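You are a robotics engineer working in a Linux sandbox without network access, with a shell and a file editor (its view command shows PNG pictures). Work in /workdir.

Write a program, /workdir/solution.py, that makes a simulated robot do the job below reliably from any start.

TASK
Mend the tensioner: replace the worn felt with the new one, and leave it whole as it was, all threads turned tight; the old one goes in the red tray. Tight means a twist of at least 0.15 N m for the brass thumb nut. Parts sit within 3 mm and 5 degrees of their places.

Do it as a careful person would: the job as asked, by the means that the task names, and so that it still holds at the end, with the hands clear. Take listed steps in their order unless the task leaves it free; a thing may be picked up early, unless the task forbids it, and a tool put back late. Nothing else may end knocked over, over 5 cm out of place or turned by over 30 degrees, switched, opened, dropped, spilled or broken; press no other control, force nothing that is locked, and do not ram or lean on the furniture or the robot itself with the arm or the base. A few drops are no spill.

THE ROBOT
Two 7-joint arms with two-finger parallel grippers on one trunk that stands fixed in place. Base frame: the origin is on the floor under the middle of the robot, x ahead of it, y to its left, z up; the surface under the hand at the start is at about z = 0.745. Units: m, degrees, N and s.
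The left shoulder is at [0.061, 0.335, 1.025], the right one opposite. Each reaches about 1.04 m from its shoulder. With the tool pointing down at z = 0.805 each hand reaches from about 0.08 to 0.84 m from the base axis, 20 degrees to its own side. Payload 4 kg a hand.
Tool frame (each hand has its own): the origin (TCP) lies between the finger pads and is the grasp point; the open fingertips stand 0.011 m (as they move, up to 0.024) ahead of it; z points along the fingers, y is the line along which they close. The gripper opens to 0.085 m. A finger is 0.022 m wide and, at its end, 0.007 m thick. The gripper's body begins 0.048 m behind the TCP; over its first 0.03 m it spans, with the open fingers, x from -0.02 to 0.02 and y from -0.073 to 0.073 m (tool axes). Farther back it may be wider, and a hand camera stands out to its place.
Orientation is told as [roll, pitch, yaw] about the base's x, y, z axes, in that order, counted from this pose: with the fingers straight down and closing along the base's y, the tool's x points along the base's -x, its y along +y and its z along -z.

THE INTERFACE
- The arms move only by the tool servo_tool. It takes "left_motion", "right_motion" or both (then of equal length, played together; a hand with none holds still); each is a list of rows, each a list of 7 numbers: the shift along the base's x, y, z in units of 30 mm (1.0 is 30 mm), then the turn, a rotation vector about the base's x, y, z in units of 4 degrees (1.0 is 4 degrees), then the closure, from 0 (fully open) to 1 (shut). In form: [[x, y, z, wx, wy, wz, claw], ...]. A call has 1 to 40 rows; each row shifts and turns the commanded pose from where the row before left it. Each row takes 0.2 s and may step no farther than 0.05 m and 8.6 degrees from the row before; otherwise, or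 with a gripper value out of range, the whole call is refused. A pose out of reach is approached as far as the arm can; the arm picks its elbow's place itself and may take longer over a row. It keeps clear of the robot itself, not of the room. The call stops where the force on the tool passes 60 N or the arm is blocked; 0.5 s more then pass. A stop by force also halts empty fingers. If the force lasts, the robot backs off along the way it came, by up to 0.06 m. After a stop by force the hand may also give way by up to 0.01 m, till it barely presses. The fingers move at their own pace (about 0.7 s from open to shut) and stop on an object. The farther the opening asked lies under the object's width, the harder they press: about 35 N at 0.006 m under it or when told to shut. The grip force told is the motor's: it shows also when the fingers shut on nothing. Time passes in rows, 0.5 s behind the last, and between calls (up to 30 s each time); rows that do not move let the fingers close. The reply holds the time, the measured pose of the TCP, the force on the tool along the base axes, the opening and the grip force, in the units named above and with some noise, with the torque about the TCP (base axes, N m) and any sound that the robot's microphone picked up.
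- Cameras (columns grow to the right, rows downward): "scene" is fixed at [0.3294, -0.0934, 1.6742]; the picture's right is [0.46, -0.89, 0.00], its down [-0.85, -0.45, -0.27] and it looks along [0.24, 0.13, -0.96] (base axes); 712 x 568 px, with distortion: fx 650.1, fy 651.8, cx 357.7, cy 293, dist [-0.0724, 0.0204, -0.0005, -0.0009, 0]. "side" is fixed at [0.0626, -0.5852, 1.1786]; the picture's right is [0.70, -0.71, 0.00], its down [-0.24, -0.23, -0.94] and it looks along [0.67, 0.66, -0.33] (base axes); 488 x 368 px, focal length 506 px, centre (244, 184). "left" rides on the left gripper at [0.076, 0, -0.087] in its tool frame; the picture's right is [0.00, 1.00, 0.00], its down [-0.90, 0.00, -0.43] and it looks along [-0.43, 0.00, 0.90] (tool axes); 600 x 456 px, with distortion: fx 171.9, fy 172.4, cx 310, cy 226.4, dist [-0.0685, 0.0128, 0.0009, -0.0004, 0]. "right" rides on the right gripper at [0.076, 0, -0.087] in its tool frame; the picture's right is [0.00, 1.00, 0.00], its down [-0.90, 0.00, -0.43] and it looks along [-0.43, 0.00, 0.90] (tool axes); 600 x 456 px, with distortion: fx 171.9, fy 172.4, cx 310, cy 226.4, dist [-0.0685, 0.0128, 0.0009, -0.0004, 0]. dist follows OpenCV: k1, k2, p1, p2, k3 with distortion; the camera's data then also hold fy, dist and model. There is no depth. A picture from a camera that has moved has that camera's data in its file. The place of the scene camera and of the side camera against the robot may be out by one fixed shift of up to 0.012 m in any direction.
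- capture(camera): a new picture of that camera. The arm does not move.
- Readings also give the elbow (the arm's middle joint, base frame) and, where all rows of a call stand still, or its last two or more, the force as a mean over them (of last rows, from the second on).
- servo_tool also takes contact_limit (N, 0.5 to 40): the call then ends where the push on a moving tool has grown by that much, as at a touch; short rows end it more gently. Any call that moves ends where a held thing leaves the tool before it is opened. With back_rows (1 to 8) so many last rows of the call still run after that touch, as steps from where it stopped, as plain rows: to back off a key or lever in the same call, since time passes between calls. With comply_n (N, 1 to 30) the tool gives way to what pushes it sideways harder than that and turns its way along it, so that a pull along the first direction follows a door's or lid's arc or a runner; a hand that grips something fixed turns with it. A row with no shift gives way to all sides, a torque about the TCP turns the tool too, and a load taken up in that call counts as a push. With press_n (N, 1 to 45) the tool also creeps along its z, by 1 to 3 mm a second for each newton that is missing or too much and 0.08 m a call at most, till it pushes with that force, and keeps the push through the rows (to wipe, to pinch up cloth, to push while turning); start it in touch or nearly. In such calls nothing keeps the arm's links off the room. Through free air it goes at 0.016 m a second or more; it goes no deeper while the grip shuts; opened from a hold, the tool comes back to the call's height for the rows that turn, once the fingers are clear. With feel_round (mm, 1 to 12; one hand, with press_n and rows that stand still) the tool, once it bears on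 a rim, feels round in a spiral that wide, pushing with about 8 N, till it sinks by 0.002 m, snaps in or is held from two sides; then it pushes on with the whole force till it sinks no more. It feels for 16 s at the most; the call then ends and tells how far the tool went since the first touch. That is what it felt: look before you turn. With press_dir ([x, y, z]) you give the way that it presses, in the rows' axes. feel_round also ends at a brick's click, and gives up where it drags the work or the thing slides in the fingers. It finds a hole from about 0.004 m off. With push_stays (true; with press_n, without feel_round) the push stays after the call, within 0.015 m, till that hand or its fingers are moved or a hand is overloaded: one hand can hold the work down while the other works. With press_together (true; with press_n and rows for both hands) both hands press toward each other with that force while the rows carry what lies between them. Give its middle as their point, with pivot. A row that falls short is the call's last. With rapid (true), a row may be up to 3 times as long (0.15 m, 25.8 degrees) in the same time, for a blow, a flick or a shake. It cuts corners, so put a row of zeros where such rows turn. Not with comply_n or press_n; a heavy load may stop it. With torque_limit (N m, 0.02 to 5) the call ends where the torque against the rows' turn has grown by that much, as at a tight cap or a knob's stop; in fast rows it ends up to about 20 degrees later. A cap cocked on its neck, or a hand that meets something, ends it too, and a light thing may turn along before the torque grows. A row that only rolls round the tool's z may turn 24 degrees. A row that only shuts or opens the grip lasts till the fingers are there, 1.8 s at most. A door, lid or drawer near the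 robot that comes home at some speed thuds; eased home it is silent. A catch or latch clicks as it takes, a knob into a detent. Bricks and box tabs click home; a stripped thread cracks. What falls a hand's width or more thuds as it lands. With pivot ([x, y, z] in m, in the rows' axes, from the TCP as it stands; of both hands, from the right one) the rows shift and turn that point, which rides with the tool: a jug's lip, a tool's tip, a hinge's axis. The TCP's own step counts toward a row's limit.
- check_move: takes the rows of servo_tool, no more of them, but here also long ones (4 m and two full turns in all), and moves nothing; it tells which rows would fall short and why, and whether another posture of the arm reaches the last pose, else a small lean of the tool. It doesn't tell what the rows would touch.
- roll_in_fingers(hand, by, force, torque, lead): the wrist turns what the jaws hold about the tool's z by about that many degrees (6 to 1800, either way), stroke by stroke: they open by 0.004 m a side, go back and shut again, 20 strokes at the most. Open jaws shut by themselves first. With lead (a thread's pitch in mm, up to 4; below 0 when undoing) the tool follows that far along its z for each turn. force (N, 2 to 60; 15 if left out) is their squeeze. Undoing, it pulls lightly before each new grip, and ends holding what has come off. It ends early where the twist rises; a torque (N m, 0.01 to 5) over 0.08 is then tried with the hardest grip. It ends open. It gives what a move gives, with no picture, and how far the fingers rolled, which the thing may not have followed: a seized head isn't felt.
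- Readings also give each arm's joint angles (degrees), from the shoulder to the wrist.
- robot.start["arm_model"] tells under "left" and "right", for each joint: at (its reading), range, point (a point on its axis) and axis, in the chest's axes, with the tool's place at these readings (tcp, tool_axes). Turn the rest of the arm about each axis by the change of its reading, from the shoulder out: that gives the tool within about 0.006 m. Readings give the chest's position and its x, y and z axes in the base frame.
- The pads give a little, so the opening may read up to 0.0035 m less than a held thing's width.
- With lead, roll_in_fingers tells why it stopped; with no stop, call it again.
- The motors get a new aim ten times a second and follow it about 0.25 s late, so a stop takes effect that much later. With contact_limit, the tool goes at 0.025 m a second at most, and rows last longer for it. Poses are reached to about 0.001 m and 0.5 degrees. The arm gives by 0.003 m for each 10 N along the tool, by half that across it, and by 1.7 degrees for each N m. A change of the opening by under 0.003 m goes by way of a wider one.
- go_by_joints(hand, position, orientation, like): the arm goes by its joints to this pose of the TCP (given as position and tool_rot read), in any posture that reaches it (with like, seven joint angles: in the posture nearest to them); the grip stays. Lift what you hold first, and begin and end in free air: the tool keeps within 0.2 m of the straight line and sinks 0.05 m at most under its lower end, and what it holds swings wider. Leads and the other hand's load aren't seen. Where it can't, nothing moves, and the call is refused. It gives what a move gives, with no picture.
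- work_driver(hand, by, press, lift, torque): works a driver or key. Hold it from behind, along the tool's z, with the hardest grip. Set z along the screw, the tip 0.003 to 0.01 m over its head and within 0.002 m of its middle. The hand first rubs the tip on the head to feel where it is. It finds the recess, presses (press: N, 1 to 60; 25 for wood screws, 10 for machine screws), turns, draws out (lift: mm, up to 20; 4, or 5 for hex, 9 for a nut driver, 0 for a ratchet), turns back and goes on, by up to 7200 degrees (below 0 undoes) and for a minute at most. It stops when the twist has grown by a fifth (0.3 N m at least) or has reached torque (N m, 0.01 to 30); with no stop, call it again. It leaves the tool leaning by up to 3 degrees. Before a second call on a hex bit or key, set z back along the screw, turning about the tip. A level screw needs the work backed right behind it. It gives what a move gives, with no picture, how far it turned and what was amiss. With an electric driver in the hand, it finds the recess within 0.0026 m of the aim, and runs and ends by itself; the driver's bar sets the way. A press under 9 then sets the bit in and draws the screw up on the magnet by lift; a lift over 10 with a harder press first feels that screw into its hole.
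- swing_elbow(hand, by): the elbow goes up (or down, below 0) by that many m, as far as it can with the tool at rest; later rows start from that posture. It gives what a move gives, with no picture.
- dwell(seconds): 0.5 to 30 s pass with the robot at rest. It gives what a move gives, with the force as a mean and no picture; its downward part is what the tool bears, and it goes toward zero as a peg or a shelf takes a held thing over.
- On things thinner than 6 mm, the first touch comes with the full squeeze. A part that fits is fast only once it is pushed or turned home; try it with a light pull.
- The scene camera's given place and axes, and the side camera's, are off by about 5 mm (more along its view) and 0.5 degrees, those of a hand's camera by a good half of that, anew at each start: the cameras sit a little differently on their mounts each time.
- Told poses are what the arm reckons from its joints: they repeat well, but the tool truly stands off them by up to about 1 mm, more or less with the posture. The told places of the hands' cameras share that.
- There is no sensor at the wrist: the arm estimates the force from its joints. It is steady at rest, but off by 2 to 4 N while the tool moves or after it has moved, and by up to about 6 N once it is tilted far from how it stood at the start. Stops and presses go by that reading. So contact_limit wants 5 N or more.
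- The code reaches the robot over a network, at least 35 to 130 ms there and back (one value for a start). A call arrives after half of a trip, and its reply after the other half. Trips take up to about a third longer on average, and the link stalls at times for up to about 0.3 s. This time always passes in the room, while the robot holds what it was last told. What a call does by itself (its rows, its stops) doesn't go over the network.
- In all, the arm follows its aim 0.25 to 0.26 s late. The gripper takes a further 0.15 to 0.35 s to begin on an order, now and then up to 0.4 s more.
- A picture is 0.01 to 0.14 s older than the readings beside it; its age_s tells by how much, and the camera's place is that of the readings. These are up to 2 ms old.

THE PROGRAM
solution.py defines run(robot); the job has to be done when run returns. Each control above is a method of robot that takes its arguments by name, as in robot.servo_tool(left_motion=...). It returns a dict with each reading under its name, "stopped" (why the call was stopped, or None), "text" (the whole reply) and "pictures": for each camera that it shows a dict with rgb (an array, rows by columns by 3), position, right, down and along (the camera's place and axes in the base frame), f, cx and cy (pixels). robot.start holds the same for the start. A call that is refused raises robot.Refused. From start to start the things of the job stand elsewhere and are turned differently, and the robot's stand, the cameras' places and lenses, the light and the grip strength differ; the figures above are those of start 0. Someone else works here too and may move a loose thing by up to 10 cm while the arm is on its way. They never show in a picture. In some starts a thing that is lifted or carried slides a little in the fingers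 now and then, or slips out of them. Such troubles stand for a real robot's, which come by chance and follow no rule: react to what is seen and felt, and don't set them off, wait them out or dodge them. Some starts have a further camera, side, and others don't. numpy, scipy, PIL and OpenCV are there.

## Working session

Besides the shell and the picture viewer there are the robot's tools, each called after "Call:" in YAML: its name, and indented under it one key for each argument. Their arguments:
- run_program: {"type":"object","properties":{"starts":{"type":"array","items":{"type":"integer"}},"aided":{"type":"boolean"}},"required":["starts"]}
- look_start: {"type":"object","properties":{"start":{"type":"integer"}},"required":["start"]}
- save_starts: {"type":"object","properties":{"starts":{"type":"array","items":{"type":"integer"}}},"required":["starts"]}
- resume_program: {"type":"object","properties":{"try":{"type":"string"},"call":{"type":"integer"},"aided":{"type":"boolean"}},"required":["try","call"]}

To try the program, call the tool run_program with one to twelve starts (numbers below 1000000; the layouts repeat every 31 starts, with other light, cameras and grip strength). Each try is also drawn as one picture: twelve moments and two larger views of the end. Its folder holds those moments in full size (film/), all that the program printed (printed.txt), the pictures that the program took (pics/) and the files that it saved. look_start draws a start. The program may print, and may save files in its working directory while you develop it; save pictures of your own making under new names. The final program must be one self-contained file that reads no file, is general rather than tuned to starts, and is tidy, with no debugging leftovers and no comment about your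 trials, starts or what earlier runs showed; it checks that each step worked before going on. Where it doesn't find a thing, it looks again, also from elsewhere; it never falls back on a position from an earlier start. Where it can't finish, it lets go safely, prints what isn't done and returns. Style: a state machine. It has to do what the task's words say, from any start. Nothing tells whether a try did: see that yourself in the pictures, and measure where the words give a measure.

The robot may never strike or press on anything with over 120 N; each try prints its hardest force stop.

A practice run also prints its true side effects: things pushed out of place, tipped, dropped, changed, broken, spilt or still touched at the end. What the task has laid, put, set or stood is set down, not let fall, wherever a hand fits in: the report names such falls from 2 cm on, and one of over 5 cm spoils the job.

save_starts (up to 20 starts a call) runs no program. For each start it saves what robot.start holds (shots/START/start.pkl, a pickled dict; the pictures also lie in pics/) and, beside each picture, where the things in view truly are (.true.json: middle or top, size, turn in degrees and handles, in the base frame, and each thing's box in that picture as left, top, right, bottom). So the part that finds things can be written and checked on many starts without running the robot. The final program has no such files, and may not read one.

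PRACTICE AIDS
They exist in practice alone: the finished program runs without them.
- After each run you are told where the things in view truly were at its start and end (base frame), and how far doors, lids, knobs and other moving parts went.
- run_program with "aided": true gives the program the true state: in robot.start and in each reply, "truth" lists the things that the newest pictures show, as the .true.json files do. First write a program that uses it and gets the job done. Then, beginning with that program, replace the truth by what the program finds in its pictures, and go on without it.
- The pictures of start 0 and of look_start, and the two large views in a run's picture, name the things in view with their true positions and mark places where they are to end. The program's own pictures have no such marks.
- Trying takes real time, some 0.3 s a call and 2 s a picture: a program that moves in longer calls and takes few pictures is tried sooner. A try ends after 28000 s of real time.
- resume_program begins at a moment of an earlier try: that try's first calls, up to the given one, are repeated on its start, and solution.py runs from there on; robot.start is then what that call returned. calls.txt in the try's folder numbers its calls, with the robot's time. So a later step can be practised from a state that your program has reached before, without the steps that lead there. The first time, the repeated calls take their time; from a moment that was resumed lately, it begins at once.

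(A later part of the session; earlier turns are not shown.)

```bash
cd /workdir && wc -l src/*.py && cat src/head.py src/vision.py
```

```text
   92 src/aided.py
  197 src/arm.py
   65 src/debug.py
   66 src/head.py
  723 src/job.py
  150 src/motion.py
   18 src/stress.py
   24 src/t_screw.py
   14 src/t_tight.py
   32 src/view.py
  278 src/vision.py
 1659 total
"""Mends the wire tensioner: takes the stack apart, swaps the felt and screws it tight again."""
from typing import NamedTuple

import cv2
import numpy as np
from scipy.optimize import least_squares
from scipy.spatial.transform import Rotation

UP = np.array([0.0, 0.0, 1.0])
STILL = np.zeros(3)
LEVEL = Rotation.identity()

# The bench and the parts, in metres; heights count from the table top.
TABLE = 0.745
STUD_TOP = 0.047
PLATE_SIZE = (0.170, 0.070)
PLATE_TOP = 0.004
LABEL_OFFSET = 0.0275
HOLDER_SEAT = 0.018
TRAY_SIZE = (0.100, 0.080)
TRAY_RIM = 0.020
TRAY_FLOOR = 0.004
TRAY_INSIDE = 0.042    # a part this near to the tray's middle lies in it


class Part(NamedTuple):
    name: str
    width: float      # where the fingers hold it
    height: float
    radius: float
    seat: float       # of its foot, when it sits on the stud
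    tips: float       # how far over its foot the fingertips end
    rings: tuple      # its round edges, each as radius and height over its foot


NUT = Part("thumb nut", 0.0295, 0.013, 0.015, 0.035, 0.0015, ((0.0031, 0.013), (0.0147, 0.013)))
DISC = Part("pressure disc", 0.020, 0.015, 0.018, 0.020, 0.0055, ((0.0028, 0.015), (0.0102, 0.015), (0.018, 0.003)))
WORN = Part("worn felt", 0.0335, 0.006, 0.017, 0.014, 0.001, ((0.0035, 0.006), (0.017, 0.006)))
NEW = WORN._replace(name="new felt")


class Trouble(Exception):
    """The job cannot go on."""


class Slip(Exception):
    """The part has left the fingers."""


def at_height(point, z):
    return np.array([point[0], point[1], z])


def apart(a, b):
    return float(np.hypot(a[0] - b[0], a[1] - b[1]))


def direction(degrees):
    angle = np.radians(degrees)
    return np.stack([np.cos(angle), np.sin(angle), np.zeros_like(angle)], axis=-1)


def ramp(value, low, high):
    return np.clip((value - low) / (high - low), 0.0, 1.0)


# ---------------------------------------------------------------- seeing

class View:
    """A picture with its camera's model; `fix` shifts and turns the camera in its own axes."""

    def __init__(self, picture, fix=np.zeros(6)):
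        self.picture = picture
        self.rgb = np.asarray(picture["rgb"])[..., :3]
        axes = np.array([picture["right"], picture["down"], picture["along"]], float)
        self.origin = np.array(picture["position"], float) + fix[:3] @ axes
        self.axes = Rotation.from_rotvec(fix[3:]).as_matrix() @ axes
        self.focal = np.array([picture["f"], picture.get("fy", picture["f"])], float)
        self.centre = np.array([picture["cx"], picture["cy"]], float)
        self.dist = np.zeros(5) if picture.get("dist") is None else np.array(picture["dist"], float)
        self.size = np.array(self.rgb.shape[1::-1])

    def pixels(self, points):
        local = (np.asarray(points, float) - self.origin) @ self.axes.T
        depth = np.maximum(local[..., 2], 1e-6)
        x, y = local[..., 0] / depth, local[..., 1] / depth
        r2 = x * x + y * y
        k1, k2, p1, p2, k3 = self.dist
        gain = 1 + r2 * (k1 + r2 * (k2 + r2 * k3))
        bent = np.stack([x * gain + 2 * p1 * x * y + p2 * (r2 + 2 * x * x),
                         y * gain + 2 * p2 * x * y + p1 * (r2 + 2 * y * y)], axis=-1)
        in_field = r2 < 0.4 * np.sum((self.size / self.focal) ** 2)
        return np.where(in_field[..., None], bent * self.focal + self.centre, -10.0)

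    def behind(self, point, z):
        """Where the line of sight through a point reaches the height `z`."""
        ray = point - self.origin
        return self.origin + ray * (z - self.origin[2]) / ray[2]

    def sample(self, points):
        """The colours at a grid of points, and which of these points the picture shows."""
        at = self.pixels(points).astype(np.float32)
        shown = np.all((at > 1) & (at < self.size - 2), axis=-1)
        colours = cv2.remap(self.rgb.astype(np.float32), at, None, cv2.INTER_CUBIC, borderMode=cv2.BORDER_REPLICATE)
        return np.maximum(colours, 0) * shown[..., None], shown

    def white(self, near, half=0.2):
        """The colour of the table, the brightest wide surface round a point."""
        colours, shown = self.sample(square(near, half, half / 40))
        colours = colours[shown]
        if len(colours) < 50:
            return np.full(3, 255.0)
        level = colours.min(axis=1)
        low, high = np.percentile(level, [75, 92])
        return np.median(colours[(level >= low) & (level <= high)], axis=0) + 1


def square(centre, half, step):
    line = np.arange(-round(half / step), round(half / step) + 1) * step
    x, y = np.meshgrid(line, line)
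    return np.stack([x, y, np.zeros_like(x)], axis=-1) + centre


class Plan:
    """A view redrawn from straight above, on the plane through `centre` that is level or turned by `lean`."""

    def __init__(self, view, centre, half, step, white, lean=LEVEL):
        self.step = step
        self.points = centre + square(STILL, half, step) @ lean.as_matrix().T
        colours, self.shown = view.sample(self.points)
        self.rgb = (colours / white).astype(np.float32)
        red, green, blue = np.moveaxis(self.rgb, -1, 0)
        self.light = self.rgb.mean(axis=-1)
        self.yellow = (green - blue) / (green + blue + 0.05)
        self.red = (red - green) / (red + green + 0.05)

    def offsets(self, reach):
        return np.moveaxis(square(STILL, reach + 2 * self.step, self.step)[..., :2], -1, 0)

    def mean(self, layer, weights):
        return cv2.filter2D(layer.astype(np.float32), -1, (weights / np.abs(weights).sum()).astype(np.float32))

    def zone(self, layer, inner, outer):
        """The layer's mean between two circles round each point."""
        radius = np.hypot(*self.offsets(outer))
        return self.mean(layer, 1.0 * ((radius >= inner) & (radius <= outer)))

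    def slopes(self):
        level = np.log(self.rgb + 0.1)
        per_mm = 0.001 / (8 * self.step)
        return cv2.Sobel(level, -1, 1, 0) * per_mm, cv2.Sobel(level, -1, 0, 1) * per_mm

    def edges(self):
        return np.sqrt(sum(slope ** 2 for slope in self.slopes()).sum(axis=-1))

    def ring(self, radius):
        """How well the edges round each point follow a circle: 1 for a whole one, 0 for none."""
        dx, dy = self.slopes()
        energy = (dx * dx + dy * dy).sum(axis=-1) + 0.03 ** 2
        x, y = self.offsets(radius)
        weights = np.maximum(0, 1 - np.abs(np.hypot(x, y) - radius) / (1.2 * self.step))
        angle = 2 * np.arctan2(y, x)
        fit = 0
        for layer, wave in (((dx * dx - dy * dy), np.cos(angle)), (2 * dx * dy, np.sin(angle))):
            fit = fit + cv2.filter2D(layer.sum(axis=-1) / energy, -1, (weights * wave / weights.sum()).astype(np.float32))
        return fit

    def peaks(self, score, least, spacing=0.02):
        """The local maxima of a score as (value, point), the best first."""
        size = 2 * int(spacing / self.step) + 1
        score = (score * self.shown).astype(np.float32)
        top = (score >= least) & (score >= cv2.dilate(score, np.ones((size, size), np.uint8)))
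        return sorted(zip(score[top], self.points[top]), key=lambda peak: -peak[0])


def find_tensioner(view, near, half):
    """The top of the brass nut on its labelled plate, and the way the label faces; or None."""
    white = view.white(at_height(near, TABLE), half)
    plan = Plan(view, at_height(near, TABLE + NUT.seat + NUT.height), half, 0.002, white)
    brass = ramp(plan.yellow, 0.12, 0.28)
    ways = direction(np.arange(0.0, 360.0, 2.0))[:, None]
    line = np.cross(UP, ways) * np.linspace(-0.036, 0.036, 25)[:, None]
    found = []
    for score, top in plan.peaks(plan.zone(brass, 0.004, 0.013) - plan.zone(brass, 0.018, 0.026), 0.8):
        foot = at_height(top, TABLE + PLATE_TOP)
        light = lambda out: np.log((view.sample(foot + ways * out + line)[0] / white).mean(axis=-1) + 0.1)
        contrast = np.max([np.clip(np.minimum(light(out - 0.008), light(out + 0.008)) - light(out), -0.1, 0.3).mean(axis=1)
                           for out in LABEL_OFFSET + np.arange(-0.004, 0.005, 0.002)], axis=0)
        contrast[ways[:, 0] @ top > 0] = 0
        if contrast.max() > 0.12:
            found.append((contrast.max() * score, top, ways[contrast.argmax(), 0]))
    return max(found, key=lambda entry: entry[0])[1:] if found else None


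def find_holder(view, near, half):
    """Where a white felt lies on the black holder, as (score, top of the felt)."""
    white = view.white(at_height(near, TABLE), half)
    top = Plan(view, at_height(near, TABLE + HOLDER_SEAT + NEW.height), half, 0.002, white)
    base = Plan(view, at_height(near, TABLE + 0.005), half, 0.002, white)
    pale, black = ramp(top.light, 0.35, 0.55) * (top.yellow < 0.2), ramp(base.light, 0.55, 0.35)
    score = top.zone(pale, 0.006, 0.014) * base.zone(black, 0.020, 0.028) * base.zone(1 - black, 0.036, 0.044)
    return top.peaks(score, 0.6)


def find_tray(view, near, half):
    """Where the red tray stands, as (score, middle of its rim)."""
    white = view.white(at_height(near, TABLE), half)
    plan = Plan(view, at_height(near, TABLE + TRAY_RIM), half, 0.003, white)
    red = ramp(plan.red, 0.16, 0.28) * (plan.yellow < 0.2)
    layer = red - (1 - red) * ramp(plan.light, 0.4, 0.6)
    x, y = plan.offsets(np.hypot(*TRAY_SIZE) / 2)
    fits = []
    for along in direction(np.arange(0.0, 180.0, 7.5)):
        inside = (np.abs(x * along[0] + y * along[1]) < TRAY_SIZE[0] / 2) & (np.abs(y * along[0] - x * along[1]) < TRAY_SIZE[1] / 2)
        fits.append(plan.mean(layer, 1.0 * inside))
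    return plan.peaks(np.max(fits, axis=0), 0.27, 0.05)


def likeness(plan, part):
    """How well the colours round each point suit the part's top, from 0 to 1."""
    brass, dark = ramp(plan.yellow, 0.15, 0.3), ramp(plan.light, 0.55, 0.4)
    plain = ramp(plan.red, 0.3, 0.2)
    if part is NUT:
        glaring = ramp(plan.yellow, 0.04, 0.1) * ramp(plan.light, 1.05, 1.2)
        return plan.zone(np.maximum(brass, glaring), 0.005, 0.012)
    if part is WORN:
        return plan.zone(dark * plain * ramp(plan.yellow, 0.42, 0.3), 0.006, 0.014)
    if part is NEW:
        pale = ramp(plan.light, 0.3, 0.45) * plain * (1 - brass)
        return plan.zone(pale * ramp(plan.edges(), 0.25, 0.1), 0.007, 0.0135)
    steel = ramp(plan.light, 0.15, 0.3) * plain * (1 - brass)
    face = plan.zone(plan.light, 0.0045, 0.009)
    return plan.zone(steel, 0.0045, 0.009) * ramp(plan.zone(plan.light, 0, 0.0016) / (face + 0.01), 0.9, 0.65)


def part_scores(view, part, foot, half, white, lean=LEVEL):
    """A plan at the height of the part's top, and how well each of its points suits that top's middle."""
    plans = {rise: Plan(view, foot + rise * lean.apply(UP), half + 0.022, 0.001, white, lean) for _, rise in part.rings}
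    weights = np.sqrt([radius for radius, _ in part.rings])
    fit = np.average([plans[rise].ring(radius) for radius, rise in part.rings], axis=0, weights=weights)
    return plans[part.height], fit * likeness(plans[part.height], part)


def find_part(view, part, foot, half, least=0.2):
    """Where the part lies level with `foot` and near it, as (score, its foot)."""
    top, scores = part_scores(view, part, foot, half, view.white(at_height(foot, TABLE)))
    return [(score, point - part.height * UP) for score, point in top.peaks(scores, least, 0.01) if apart(point, foot) <= half]


def fit_lean(views, part, ground):
    """How the part leans whose lowest edge is near `ground`, as (score, its foot, yaw, tilt)."""
    whites = [view.white(at_height(ground, TABLE)) for view in views]
    fits = []
    for yaw, tilt in [(0, 0)] + [(yaw, tilt) for tilt in (10, 20, 30, 40, 50, 60) for yaw in range(0, 360, 20)]:
        lean = attitude(yaw, tilt)
        foot = ground + part.radius * np.sin(np.radians(tilt)) * UP
        tops, scores = zip(*(part_scores(view, part, foot, 0.012, white, lean) for view, white in zip(views, whites)))
        for score, point in tops[0].peaks(np.mean(scores, axis=0), 0.1)[:1]:
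            fits.append((score, point - part.height * lean.apply(UP), yaw, tilt))
    return max(fits, key=lambda fit: fit[0], default=(0, ground, 0, 0))


def identify(view, foot):
    """Which part it is that lies at this place."""
    return max((NUT, DISC, WORN, NEW), key=lambda part: max([0] + [score for score, _ in find_part(view, part, foot, 0.014)]))


def centre_of(view, part, foot, on_pin=False):
    """The part's foot to a fraction of a millimetre, from the edges of its top; a pin hides those of its hole."""
    ways = direction(np.arange(0.0, 360.0, 7.5))
    rays = np.arange(len(ways))
    reach = np.arange(-0.002, 0.00201, 0.00025)
    rings = part.rings[1:] if on_pin else part.rings[:1] if part in (NUT, DISC) else part.rings
    radii = [radius for radius, _ in rings]
    centre = foot + part.height * UP
    for _ in range(3):
        edges = []
        for radius in radii:
            colours = np.sqrt(view.sample(centre + ways[:, None] * (radius + reach)[:, None])[0] + 5)
            change = colours[:, 4:] - colours[:, :-4]
            if part is NUT:
                strength = change[..., 0] - 0.7 * change[..., 2]
            elif part is DISC:
                strength = change.sum(axis=-1)
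            else:
                strength = np.linalg.norm(change, axis=-1)
            k = np.clip(strength.argmax(axis=1), 1, strength.shape[1] - 2)
            before, peak, after = (strength[rays, k + shift] for shift in (-1, 0, 1))
            between = np.clip(0.5 * (before - after) / np.minimum(before - 2 * peak + after, -1e-6), -1, 1)
            edges.append(1000 * ways[:, :2] * (radius + reach[k + 2] + 0.00025 * between)[:, None])
        misfit = lambda x: np.concatenate([np.linalg.norm(edge - x[:2], axis=1) - size for edge, size in zip(edges, x[2:])])
        fit = least_squares(misfit, np.r_[0, 0, 1000 * np.array(radii)], loss="cauchy", f_scale=0.3)
        centre = centre + np.r_[fit.x[:2], 0] / 1000
    return centre - part.height * UP


def shows_boss(view, foot):
    """Whether the nut lies upside down, so that the boss on its underside is to be seen."""
    plan = Plan(view, foot + NUT.height * UP, 0.012, 0.0005, view.white(at_height(foot, TABLE)))
    return any(apart(point, foot) < 0.0015 for _, point in plan.peaks(plan.ring(0.007), 0.48, 0.001))


def fit_camera(marks, top, height_doubt):
    """The hand camera's true mounting and the nut's true top, from its (picture, pixel) in several views."""
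    def unpack(x):
        return np.r_[x[:3] / 1000, np.radians(x[3:6])], top + x[6:] / 1000

    def misfit(x):
        fix, point = unpack(x)
        seen = np.concatenate([View(picture, fix).pixels(point) - pixel for picture, pixel in marks])
        return np.r_[seen / 0.25, x[:3] / 3.0, x[3:6] / 0.3, x[6:8] / 30, x[8] / (1000 * height_doubt)]

    fit = least_squares(misfit, np.zeros(9))
    return (*unpack(fit.x), 0.25 * np.abs(fit.fun[:2 * len(marks)]).max())


class TableMap:
    """Where the hand camera last saw bare table."""
    HALF, STEP = 0.27, 0.003

    def __init__(self, centre):
        self.centre = centre
        self.points = square(centre, self.HALF, self.STEP)
        self.bare = np.zeros(self.points.shape[:2], bool)

    def update(self, view, tcp, turn):
        plan = Plan(view, self.centre, self.HALF, self.STEP, view.white(at_height(tcp, TABLE)))
        bare = (plan.light > 0.45) & (np.abs(plan.yellow) < 0.08) & (np.abs(plan.red) < 0.08) & (plan.edges() < 0.05)
        camera, rays = (view.origin - tcp) @ turn.as_matrix(), (self.points - view.origin) @ turn.as_matrix()
        at_tips = camera + rays * (camera[2] + 0.026) / np.maximum(-rays[..., 2:], 1e-6)
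        past_tips = at_tips[..., 0] + 0.026
        behind_fingers = (past_tips > 0) & (np.abs(at_tips[..., 1]) < 0.05 + 1.5 * past_tips)
        near = np.linalg.norm(rays, axis=-1) < 0.36
        seen = cv2.erode((plan.shown & near & ~behind_fingers).astype(np.uint8), np.ones((5, 5), np.uint8)) > 0
        self.bare[seen] = bare[seen]

    def block(self, point, radius):
        self.bare[np.linalg.norm((self.points - point)[..., :2], axis=-1) < radius] = False

    def room(self):
        """Each point's distance from anything that is not bare table."""
        return self.STEP * cv2.distanceTransform(np.pad(self.bare, 1).astype(np.uint8), cv2.DIST_L2, 5)[1:-1, 1:-1]
```

```bash
cd /workdir && cat src/arm.py
```

```text
# ---------------------------------------------------------------- moving

FULL_GAP = 0.085
HOVER = 0.062         # the empty fingertips travel this high
ELBOW_LEAN = -20.0    # degrees out of the upright plane; keeps the elbow over the bench
EASY_REACH = 0.720    # from shoulder to wrist
FULL_REACH = 0.732


def attitude(yaw, tilt=0.0):
    """The fingers point down, lean forward by `tilt` and are then turned by `yaw`."""
    return Rotation.from_euler("yz", [-tilt, yaw], degrees=True)


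def wrapped(degrees):
    return (degrees + 180.0) % 360.0 - 180.0


def tip_length(gap):
    """How far the fingertips stand ahead of the TCP at this opening."""
    return float(np.interp(gap, [0.0, 0.021, 0.035, 0.047, 0.059, 0.085], [0.0241, 0.0243, 0.0235, 0.0220, 0.0196, 0.0113]))


class Step(NamedTuple):
    """One row of a motion: a shift, a rotation vector in degrees, and a new opening if any."""
    shift: np.ndarray = STILL
    twist: np.ndarray = STILL
    opening: float = None


def spin(degrees, rise=0.0):
    """The steps that turn the upright tool about its axis."""
    count = max(1, int(np.ceil(abs(degrees) / 24)))
    return [Step(UP * rise / count, UP * degrees / count)] * count


class Kinematics:
    def __init__(self, model, chest):
        self.at = np.array(model["at"])
        self.points = np.array(model["point"]) + chest
        self.axes = np.array(model["axis"]) / np.linalg.norm(model["axis"], axis=1, keepdims=True)
        self.tcp = np.array(model["tcp"]) + chest
        self.tool = np.array(model["tool_axes"]).T
        self.shoulder = self.points[1]
        self.hand_length = float((self.tcp - self.points[5]) @ self.tool[:, 2])

    def forward(self, joints):
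        """The TCP, the tool's turn and the elbow's lean at these joint angles."""
        turns = Rotation.from_rotvec(self.axes * np.radians(joints - self.at)[:, None]).as_matrix()
        turn, shift, points = np.eye(3), np.zeros(3), []
        for own, point in zip(turns, self.points):
            points.append(turn @ point + shift)
            shift = turn @ (point - own @ point) + shift
            turn = turn @ own
        line, elbow = points[5] - points[1], points[3] - points[1]
        left = np.cross(UP, line)
        above = np.cross(line, left)
        lean = np.arctan2(elbow @ left / np.linalg.norm(left), elbow @ above / np.linalg.norm(above))
        return turn @ self.tcp + shift, Rotation.from_matrix(turn @ self.tool @ np.diag([-1.0, 1.0, -1.0])), np.degrees(lean)

    def posture(self, tcp, turn, near):
        def misfit(joints):
            at, turned, lean = self.forward(joints)
            return np.r_[1000 * (at - tcp), (turned * turn.inv()).as_rotvec(degrees=True), 0.1 * (lean - ELBOW_LEAN)]
        return wrapped(least_squares(misfit, near, max_nfev=60).x)

    def stretch(self, tcp, turn):
        return np.linalg.norm(tcp + turn.apply(UP) * self.hand_length - self.shoulder, axis=-1)


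class Arm:
    """One arm, steered by a working point that rides with the tool."""

    def __init__(self, robot, side):
        self.robot, self.side, self.reply = robot, side, robot.start
        self.model = Kinematics(robot.start["arm_model"][side], np.array(robot.start["chest position"]))
        self.lead = STILL       # from the TCP to the working point, in the axes of the upright tool
        self.opening = FULL_GAP
        self.held = None        # the width of what the fingers carry
        self.aim, self.aim_turn = self.tcp, self.turn

    def read(self, name):
        return np.array(self.reply[f"{self.side}_{name}"], float)

    @property
    def tcp(self):
        return self.read("position")

    @property
    def turn(self):
        return Rotation.from_euler("xyz", self.read("tool_rot"), degrees=True)

    @property
    def point(self):
        return self.tcp + self.turn.apply(self.lead)

    @property
    def gap(self):
        return float(self.read("finger_gap"))

    @property
    def yaw(self):
        return self.aim_turn.as_euler("xyz", degrees=True)[2]

    @property
    def tilt(self):
        return -self.aim_turn.as_euler("xyz", degrees=True)[1]

    def steer_by(self, point):
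        self.lead = self.turn.inv().apply(point - self.tcp)

    def heading(self, point):
        """The yaw for work at a point: the camera on the robot's side, the wrist clear of its stop."""
        out = point - self.model.shoulder
        return np.degrees(np.arctan2(out[1], out[0])) - 25.0

    def stretch(self, points):
        """From the shoulder to the wrist, when the upright hand hovers over a point."""
        return self.model.stretch(points * [1, 1, 0] + (TABLE + HOVER + tip_length(0.03)) * UP, attitude(0))

    def tilt_for(self, tips, yaw, wanted=0):
        """The lean of the fingers, as near to `wanted` as may be, that brings their tips to a point; or None."""
        for tilt in sorted(range(-21, 46, 3), key=lambda tilt: abs(tilt - min(wanted, 21))):
            turn = attitude(yaw, tilt)
            if self.model.stretch(tips + turn.apply(UP) * tip_length(0.03), turn) <= EASY_REACH:
                return tilt
        return None

    def call(self, control, **arguments):
        self.reply = getattr(self.robot, control)(hand=self.side, **arguments)
        self.aim, self.aim_turn = self.tcp, self.turn
        return self.reply["stopped"]

    def go_by_joints(self, tcp, turn):
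        like = self.model.posture(tcp, turn, self.read("joint angles"))
        return self.call("go_by_joints", position=tcp.tolist(), like=like.tolist(),
                         orientation=turn.as_euler("xyz", degrees=True).tolist())

    def play(self, steps, **limits):
        """Plays a list of steps; returns why they ended early, if they did."""
        for first in range(0, len(steps), 40):
            rows = []
            for step in steps[first:first + 40]:
                self.opening = self.opening if step.opening is None else step.opening
                self.aim = self.aim + step.shift
                self.aim_turn = Rotation.from_rotvec(step.twist, degrees=True) * self.aim_turn
                rows.append([*(step.shift / 0.03).tolist(), *(step.twist / 4).tolist(), 1 - self.opening / FULL_GAP])
            self.reply = self.robot.servo_tool(**{f"{self.side}_motion": rows}, **limits)
            stop = self.reply["stopped"] or ("out of reach" if "out of reach" in self.reply["text"] else None)
            if stop or "press_n" in limits:
                self.aim, self.aim_turn = self.tcp, self.turn
            if self.held and (self.gap < self.held - 0.004 or "left the tool" in (stop or "")):
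                raise Slip
            if stop:
                return stop
        return None

    def true_aim(self):
        """Draws the reckoned aim toward the measured place, so that no drift builds up."""
        self.aim = (self.aim + self.tcp) / 2

    def steps_to(self, goal, turn=None, speed=0.12, floor=None):
        """The steps that take the working point straight to `goal`, but nowhere lower than `floor(point)`."""
        start, tcp = self.aim + self.aim_turn.apply(self.lead), self.aim
        twist = STILL if turn is None else (turn * self.aim_turn.inv()).as_rotvec(degrees=True)
        count = int(np.ceil(max(np.linalg.norm(goal - start) / (0.2 * speed), np.linalg.norm(twist) / 7, 1)))
        steps = []
        for share in np.linspace(0, 1, count + 1)[1:]:
            point = start + share * (goal - start)
            if floor:
                point[2] = max(point[2], floor(point))
            reached = point - (Rotation.from_rotvec(share * twist, degrees=True) * self.aim_turn).apply(self.lead)
            steps.append(Step(reached - tcp, twist / count))
            tcp = reached
        return steps

    def move(self, goal, turn=None, speed=0.12, floor=None, **limits):
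        stop = self.play(self.steps_to(goal, turn, speed, floor) + [Step()], **limits)
        self.true_aim()
        return stop

    def lower(self, goal, speed=0.015):
        """Lowers the working point to `goal`, or until it bears on something; returns its height."""
        before = np.inf
        for _ in range(5):
            if not self.move(goal, speed=speed, contact_limit=6) or before - self.point[2] < 0.0006:
                break
            before = self.point[2]
        return self.point[2]

    def steps_round_to(self, yaw):
        return spin(wrapped(yaw - self.yaw))

    def set_opening(self, opening):
        self.play([Step(opening=opening)])
```

```bash
cd /workdir && sed -n 1,330p src/job.py
```

```text
# ---------------------------------------------------------------- the job

BENCH = np.array([0.65, 0.0, TABLE])
REST = {"left": np.array([0.38, 0.20, 1.10]), "right": np.array([0.36, -0.42, 1.10])}
CARRY = 0.036         # a carried part travels this high,
OVER_STUD = 0.053     # and this high near the stud
NUT_LOOSE = 0.041     # the nut's foot where the thread begins
PITCH = 0.001
STROKE = 120.0
TIGHT = (0.35, 0.22)  # N m at the wrist: the twist tried first, and the least that will do if the fingers skid
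SQUEEZE = 0.008       # the opening asked for lies this far under a part's width
SETBACKS = 20
YAWS = (0, 15, *range(-15, -151, -15))      # the turns from its usual heading that the wrist allows
# For each quarter turn of the nut: the height of its middle before and after, and its place across the fingertips.
QUARTER_TURNS = ((0.005, 0.015, 0.008), (0.015, 0.008, -0.004))


def finger_edges(part, foot, yaw):
    """Where the two open fingertips come down beside a part: one edge, the middle and the other edge of each."""
    return [foot + side * (part.width / 2 + 0.010) * direction(yaw + 90) + edge * direction(yaw)
            for side in (1, -1) for edge in (-0.011, 0, 0.011)]


class Job:
    """The state machine: each state is a method that returns the next state."""

    def __init__(self, robot):
        self.robot = robot
        self.arms = {side: Arm(robot, side) for side in ("left", "right")}
        self.arm = None
        self.todo = [("undo the thumb nut", NUT, self.unscrew),
                     ("take the thumb nut off", NUT, self.park),
                     ("take the pressure disc off", DISC, self.park),
                     ("put the worn felt in the tray", WORN, self.discard),
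                     ("fit the new felt", NEW, self.fit),
                     ("fit the pressure disc", DISC, self.fit),
                     ("put the thumb nut on", NUT, self.fit),
                     ("turn the thumb nut tight", NUT, self.screw)]
        self.setbacks = 0
        self.fix, self.marks = np.zeros(6), []      # the hand camera's correction, and the views it rests on
        self.stud = self.front = self.map = None    # the stud's axis at the table top; the way the plate faces
        self.tray = self.holder = None
        self.places = {}                            # the foot of each part
        self.lean = None                            # yaw and tilt of the part in view, if it does not lie flat
        self.misses, self.snags = 0, []             # grips that failed, and where the fingers met something
        self.grip_tilt = 0                          # the tool's lean at which the held part is level
        self.strokes = 0                            # how many strokes the thread is long

    @property
    def part(self):
        return self.todo[0][1]

    def run(self):
        state = self.survey
        try:
            while state:
                try:
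                    state = state()
                except Slip:
                    state = self.slipped
        except (Trouble, self.robot.Refused) as reason:
            self.let_go()
            print(f"Stopped: {reason}. Not done: {'; '.join(step[0] for step in self.todo) or 'move the hand clear'}.")

    def retry(self, state, reason):
        self.setbacks += 1
        if self.setbacks > SETBACKS:
            raise Trouble(reason)
        print(f"{reason}; trying again")
        return state

    def step_done(self):
        print(f"done: {self.todo.pop(0)[0]}")
        return self.next_step

    def next_step(self):
        if not self.todo:
            return self.withdraw
        _, part, goal = self.todo[0]
        if goal in (self.unscrew, self.screw) or self.arm.held:
            return goal
        if goal == self.discard and self.tray is None:
            return self.seek_tray
        return self.grip if self.on_stud(part) else self.find

    # ---- finding the bench

    def survey(self):
        """Finds the tensioner, the holder and the tray, and chooses the arm."""
        found = None
        for pictures in self.survey_pictures():
            for view in (View(pictures[name]) for name in ("scene", "side", "left", "right") if name in pictures):
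                found = found or find_tensioner(view, BENCH, 0.5)
                if found:
                    self.note_loose_things(view, found[0])
            if found and self.holder is not None:
                break
        if not found:
            raise Trouble("the tensioner is not to be seen")
        top, self.front = found
        self.stud = at_height(top, TABLE)

        def effort(arm):
            to_holder = 0 if self.holder is None else arm.stretch(self.holder)
            return arm.stretch(self.stud) + 0.3 * to_holder + 10 * max(0, arm.stretch(self.stud) - FULL_REACH)

        self.arm, idle = sorted(self.arms.values(), key=effort)
        idle.move(REST[idle.side], speed=0.2)
        return self.overview

    def survey_pictures(self):
        yield self.robot.start["pictures"]
        for tilt in (25, 45):
            for arm in self.arms.values():
                arm.move(REST[arm.side], attitude(0, tilt), speed=0.2)
            yield {name: self.robot.capture(camera=name)["pictures"][name] for name in ("scene", "left", "right")}

    def note_loose_things(self, view, near):
        """Takes the holder and the tray from a view if they are still unknown."""
        if self.holder is None:
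            for _, top in find_holder(view, near, 0.4)[:1]:
                self.holder = self.places[NEW] = at_height(top, TABLE + HOLDER_SEAT)
        if self.tray is None:
            for _, rim in find_tray(view, near, 0.4)[:1]:
                self.tray = at_height(rim, TABLE + TRAY_FLOOR)

    def overview(self):
        """Brings the hand over the bench and finds the nut with its camera."""
        arm = self.arm
        back = -direction(arm.heading(self.stud) + 25.0)
        if arm.go_by_joints(at_height(self.stud + 0.08 * back, TABLE + 0.185), attitude(arm.heading(self.stud))):
            raise Trouble("the way to the bench is blocked")
        self.marks, self.map = [], TableMap(self.stud)
        for shift in (STILL, 0.04 * back, -0.05 * UP):
            arm.move(arm.point + shift)
            view = self.look()
            if self.sight_nut(view, 0.045):
                self.note_loose_things(view, self.stud)
                return self.calibrate
        raise Trouble("the thumb nut is not to be seen from close by")

    def sight_nut(self, view, within):
        """Adds a view of the seated nut to those that fix the camera and the stud."""
        found = find_part(view, NUT, self.stud + NUT.seat * UP, within, 0.4)
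        if found:
            self.marks.append((view.picture, view.pixels(centre_of(view, NUT, found[0][1]) + NUT.height * UP)))
            self.fit_stud(0.001)
        return bool(found)

    def fit_stud(self, height_doubt):
        stack = (NUT.seat + NUT.height) * UP
        self.fix, top, miss = fit_camera(self.marks, self.stud + stack, height_doubt)
        self.stud = at_height(top, self.stud[2])
        return miss

    def circle_nut(self, turns):
        """Views the seated nut with the hand turned to several sides; tells how many views show it."""
        count = 0
        for turn in turns:
            self.arm.play(self.arm.steps_round_to(self.arm.heading(self.stud) + turn) + [Step()] * 2)
            count += self.sight_nut(self.look(), 0.02)
        return count

    def calibrate(self):
        """Views the nut from all round and touches its top: this gives the stud and the camera's error."""
        arm = self.arm
        arm.lead, arm.opening = -tip_length(0.03) * UP, 0.05
        self.travel(self.stud + (HOVER + 0.02) * UP, attitude(arm.heading(self.stud)))
        if self.circle_nut((0, -STROKE / 2, -STROKE)) < 2:
            return self.retry(self.overview, "the thumb nut is not where it seemed to be")
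        level = self.touch_nut() - NUT.seat - NUT.height
        if abs(level - TABLE) > 0.005:
            return self.retry(self.overview, "the thumb nut is not felt where it was seen")
        self.stud = at_height(self.stud, level)
        self.fit_stud(0.0002)
        if not (self.reach_round_nut(self.stud + NUT.seat * UP) and self.circle_nut((-STROKE, 0))) or self.fit_stud(0.0002) > 1.0:
            self.rise(HOVER)
            return self.retry(self.overview, "the views of the thumb nut disagree")
        self.places.update({part: self.stud + part.seat * UP for part in (NUT, DISC, WORN)})
        return self.next_step

    def touch_nut(self):
        """The height of the seated nut's top, felt with the fingertips."""
        arm = self.arm
        top = self.stud + (NUT.seat + NUT.height) * UP
        arm.lead = -tip_length(0.015) * UP
        self.rise(HOVER)
        arm.set_opening(0.015)
        arm.move(top + 0.008 * UP, speed=0.05)
        height = arm.lower(top - 0.006 * UP, speed=0.01)
        arm.move(top + 0.010 * UP, speed=0.05)
        return height

    # ---- the thread

    def reach_round_nut(self, foot):
        arm = self.arm
        arm.lead = -(tip_length(NUT.width) + NUT.tips) * UP
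        arm.set_opening(NUT.width + 0.011)
        arm.move(at_height(foot, arm.point[2]), attitude(arm.yaw))
        return arm.lower(foot, speed=0.025) < foot[2] + 0.002

    def regrip_nut(self, foot, yaw):
        """Opens, winds the hand back to `yaw` and grips the nut again."""
        arm = self.arm
        arm.play([Step(opening=NUT.width + 0.010), *arm.steps_round_to(yaw), Step()])
        arm.true_aim()
        arm.play([*arm.steps_to(foot, attitude(yaw)), Step(opening=NUT.width - SQUEEZE)])
        if abs(arm.gap - NUT.width) > 0.0025:
            raise Trouble("the thumb nut is not between the fingers")

    def nut_lifts(self):
        """Tries the gripped nut with a light pull; a thread that holds it keeps the hand down."""
        before = self.arm.point[2]
        self.arm.play([Step(0.004 * UP), Step()])
        risen = self.arm.point[2] - before
        self.arm.play([Step(-0.004 * UP)])
        return risen > 0.002

    def unscrew(self):
        arm, rise = self.arm, PITCH * STROKE / 360
        if not self.reach_round_nut(self.places[NUT]):
            self.rise(HOVER)
            return self.retry(self.overview, "the fingers do not pass the thumb nut")
        expected = round((NUT_LOOSE - NUT.seat) / rise)
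        while self.strokes < 2 * expected:
            foot = self.stud + min(NUT.seat + self.strokes * rise, NUT_LOOSE) * UP
            self.regrip_nut(foot, arm.heading(self.stud) - STROKE)
            arm.play(spin(STROKE, rise))
            self.strokes += 1
            if self.strokes >= expected - 1 and self.nut_lifts():
                self.places[NUT] = self.seat(NUT)
                arm.steer_by(self.places[NUT])
                arm.held = NUT.width
                return self.step_done()
        raise Trouble("the thumb nut does not come off")

    def screw(self):
        """Starts the nut on its thread and runs it down."""
        arm, rise = self.arm, PITCH * STROKE / 360
        yaw, loose = arm.heading(self.stud), self.seat(NUT)
        if not self.reach_round_nut(loose):
            return self.retry(self.refit_nut, "the fingers do not pass the thumb nut")
        for _ in range(7):
            self.regrip_nut(loose, yaw)
            arm.play([Step(-0.002 * UP), *spin(-STROKE, -rise), Step(0.002 * UP)])
            if not self.nut_lifts():
                break
        else:
            return self.retry(self.refit_nut, "the thread does not take")
        for stroke in range(1, self.strokes + 7):
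            self.regrip_nut(loose - min(stroke * rise, NUT_LOOSE - NUT.seat) * UP, yaw)
            resists = arm.play(spin(-STROKE, -rise), torque_limit=0.25)
            if (resists or stroke >= self.strokes) and self.tighten(np.interp(stroke - self.strokes, (1, 4), TIGHT)):
                return self.check_stack
        raise Trouble("the thumb nut does not come tight")

    def tighten(self, torque):
        arm = self.arm
        arm.play([Step(opening=NUT.width + 0.010), *arm.steps_round_to(arm.heading(self.stud) - 20)])
        stop = arm.call("roll_in_fingers", by=90, force=25, torque=float(torque), lead=1000 * PITCH)
        return "torque asked" in (stop or "")

    def refit_nut(self):
        self.arm.set_opening(NUT.width + 0.011)
        self.rise(HOVER)
        self.todo[:0] = [("take the thumb nut off again", NUT, self.park), ("put the thumb nut on", NUT, self.fit)]
        return self.next_step

    def check_stack(self):
        """The tight nut must stand as high as it did before."""
        off = self.touch_nut() - self.stud[2] - NUT.seat - NUT.height
        if abs(off) > 0.002:
            raise Trouble(f"the thumb nut is tight {1000 * off:.1f} mm off its seat")
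        return self.step_done()

    # ---- fetching a part

    def seat(self, part):
        """The foot of a part that rests loosely on the stud."""
        return self.stud + (NUT_LOOSE if part is NUT else part.seat) * UP

    def on_stud(self, part):
        return part in self.places and apart(self.places[part], self.stud) < 0.001

    def off_plate(self, point):
        """How far a point lies outside the plate's outline; below zero inside it."""
        offset = point - self.stud
        return max(abs(offset @ np.cross(UP, self.front)) - PLATE_SIZE[0] / 2, abs(offset @ self.front) - PLATE_SIZE[1] / 2)

    def support(self, point):
        """The foot of a part that lies at this place: on the plate, in the tray or on the table."""
        if self.off_plate(point) < 0.002:
            return at_height(point, self.stud[2] + PLATE_TOP)
        return at_height(point, self.stud[2] + (TRAY_FLOOR if self.in_tray(point) else 0))

    def on_holder(self, foot):
        return self.off_plate(foot) > 0 and foot[2] > self.stud[2] + HOLDER_SEAT - 0.002

    def in_tray(self, point):
        return self.tray is not None and apart(point, self.tray) < TRAY_INSIDE

    def sightings(self, view, part, near, half):
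        """Where a view shows the part lying off the stud, the likeliest place first."""
        level = at_height(near, self.stud[2] + PLATE_TOP / 2)
        in_line = view.behind(self.seat(part) + part.height * UP, level[2] + part.height)
        found = [(score, self.support(foot)) for score, foot in find_part(view, part, level, half, 0.4)[:6]
                 if apart(foot, self.stud) > 0.014 and apart(foot, in_line) > 0.008 and identify(view, foot) is part]
        if part is NEW:
            for _, top in find_holder(view, near, half + 0.045):
                seen = find_part(view, NEW, at_height(top, self.stud[2] + HOLDER_SEAT), 0.008, 0.3)
                found += [(score + 0.3, foot) for score, foot in seen if self.on_holder(foot)]
        return [foot for _, foot in sorted(found, key=lambda entry: -entry[0])]

    def scene(self):
        return View(self.robot.capture(camera="scene")["pictures"]["scene"])

    def lookout(self, point):
        """Raises the open hand over a point, but not behind the stud; tells whether it reaches there."""
        point = at_height(point + self.front * max(0.03, (self.stud - point) @ self.front + 0.02), TABLE + 0.14)
        tilt = self.arm.tilt_for(point, self.arm.heading(point))
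        if tilt is not None:
            self.rise(HOVER)
            self.arm.opening = FULL_GAP
            self.travel(point, attitude(self.arm.heading(point), tilt))
        return tilt is not None

    def search_views(self, near):
        """Views of the bench round a point: from the scene camera, then from several places with the hand."""
        yield self.scene()
```

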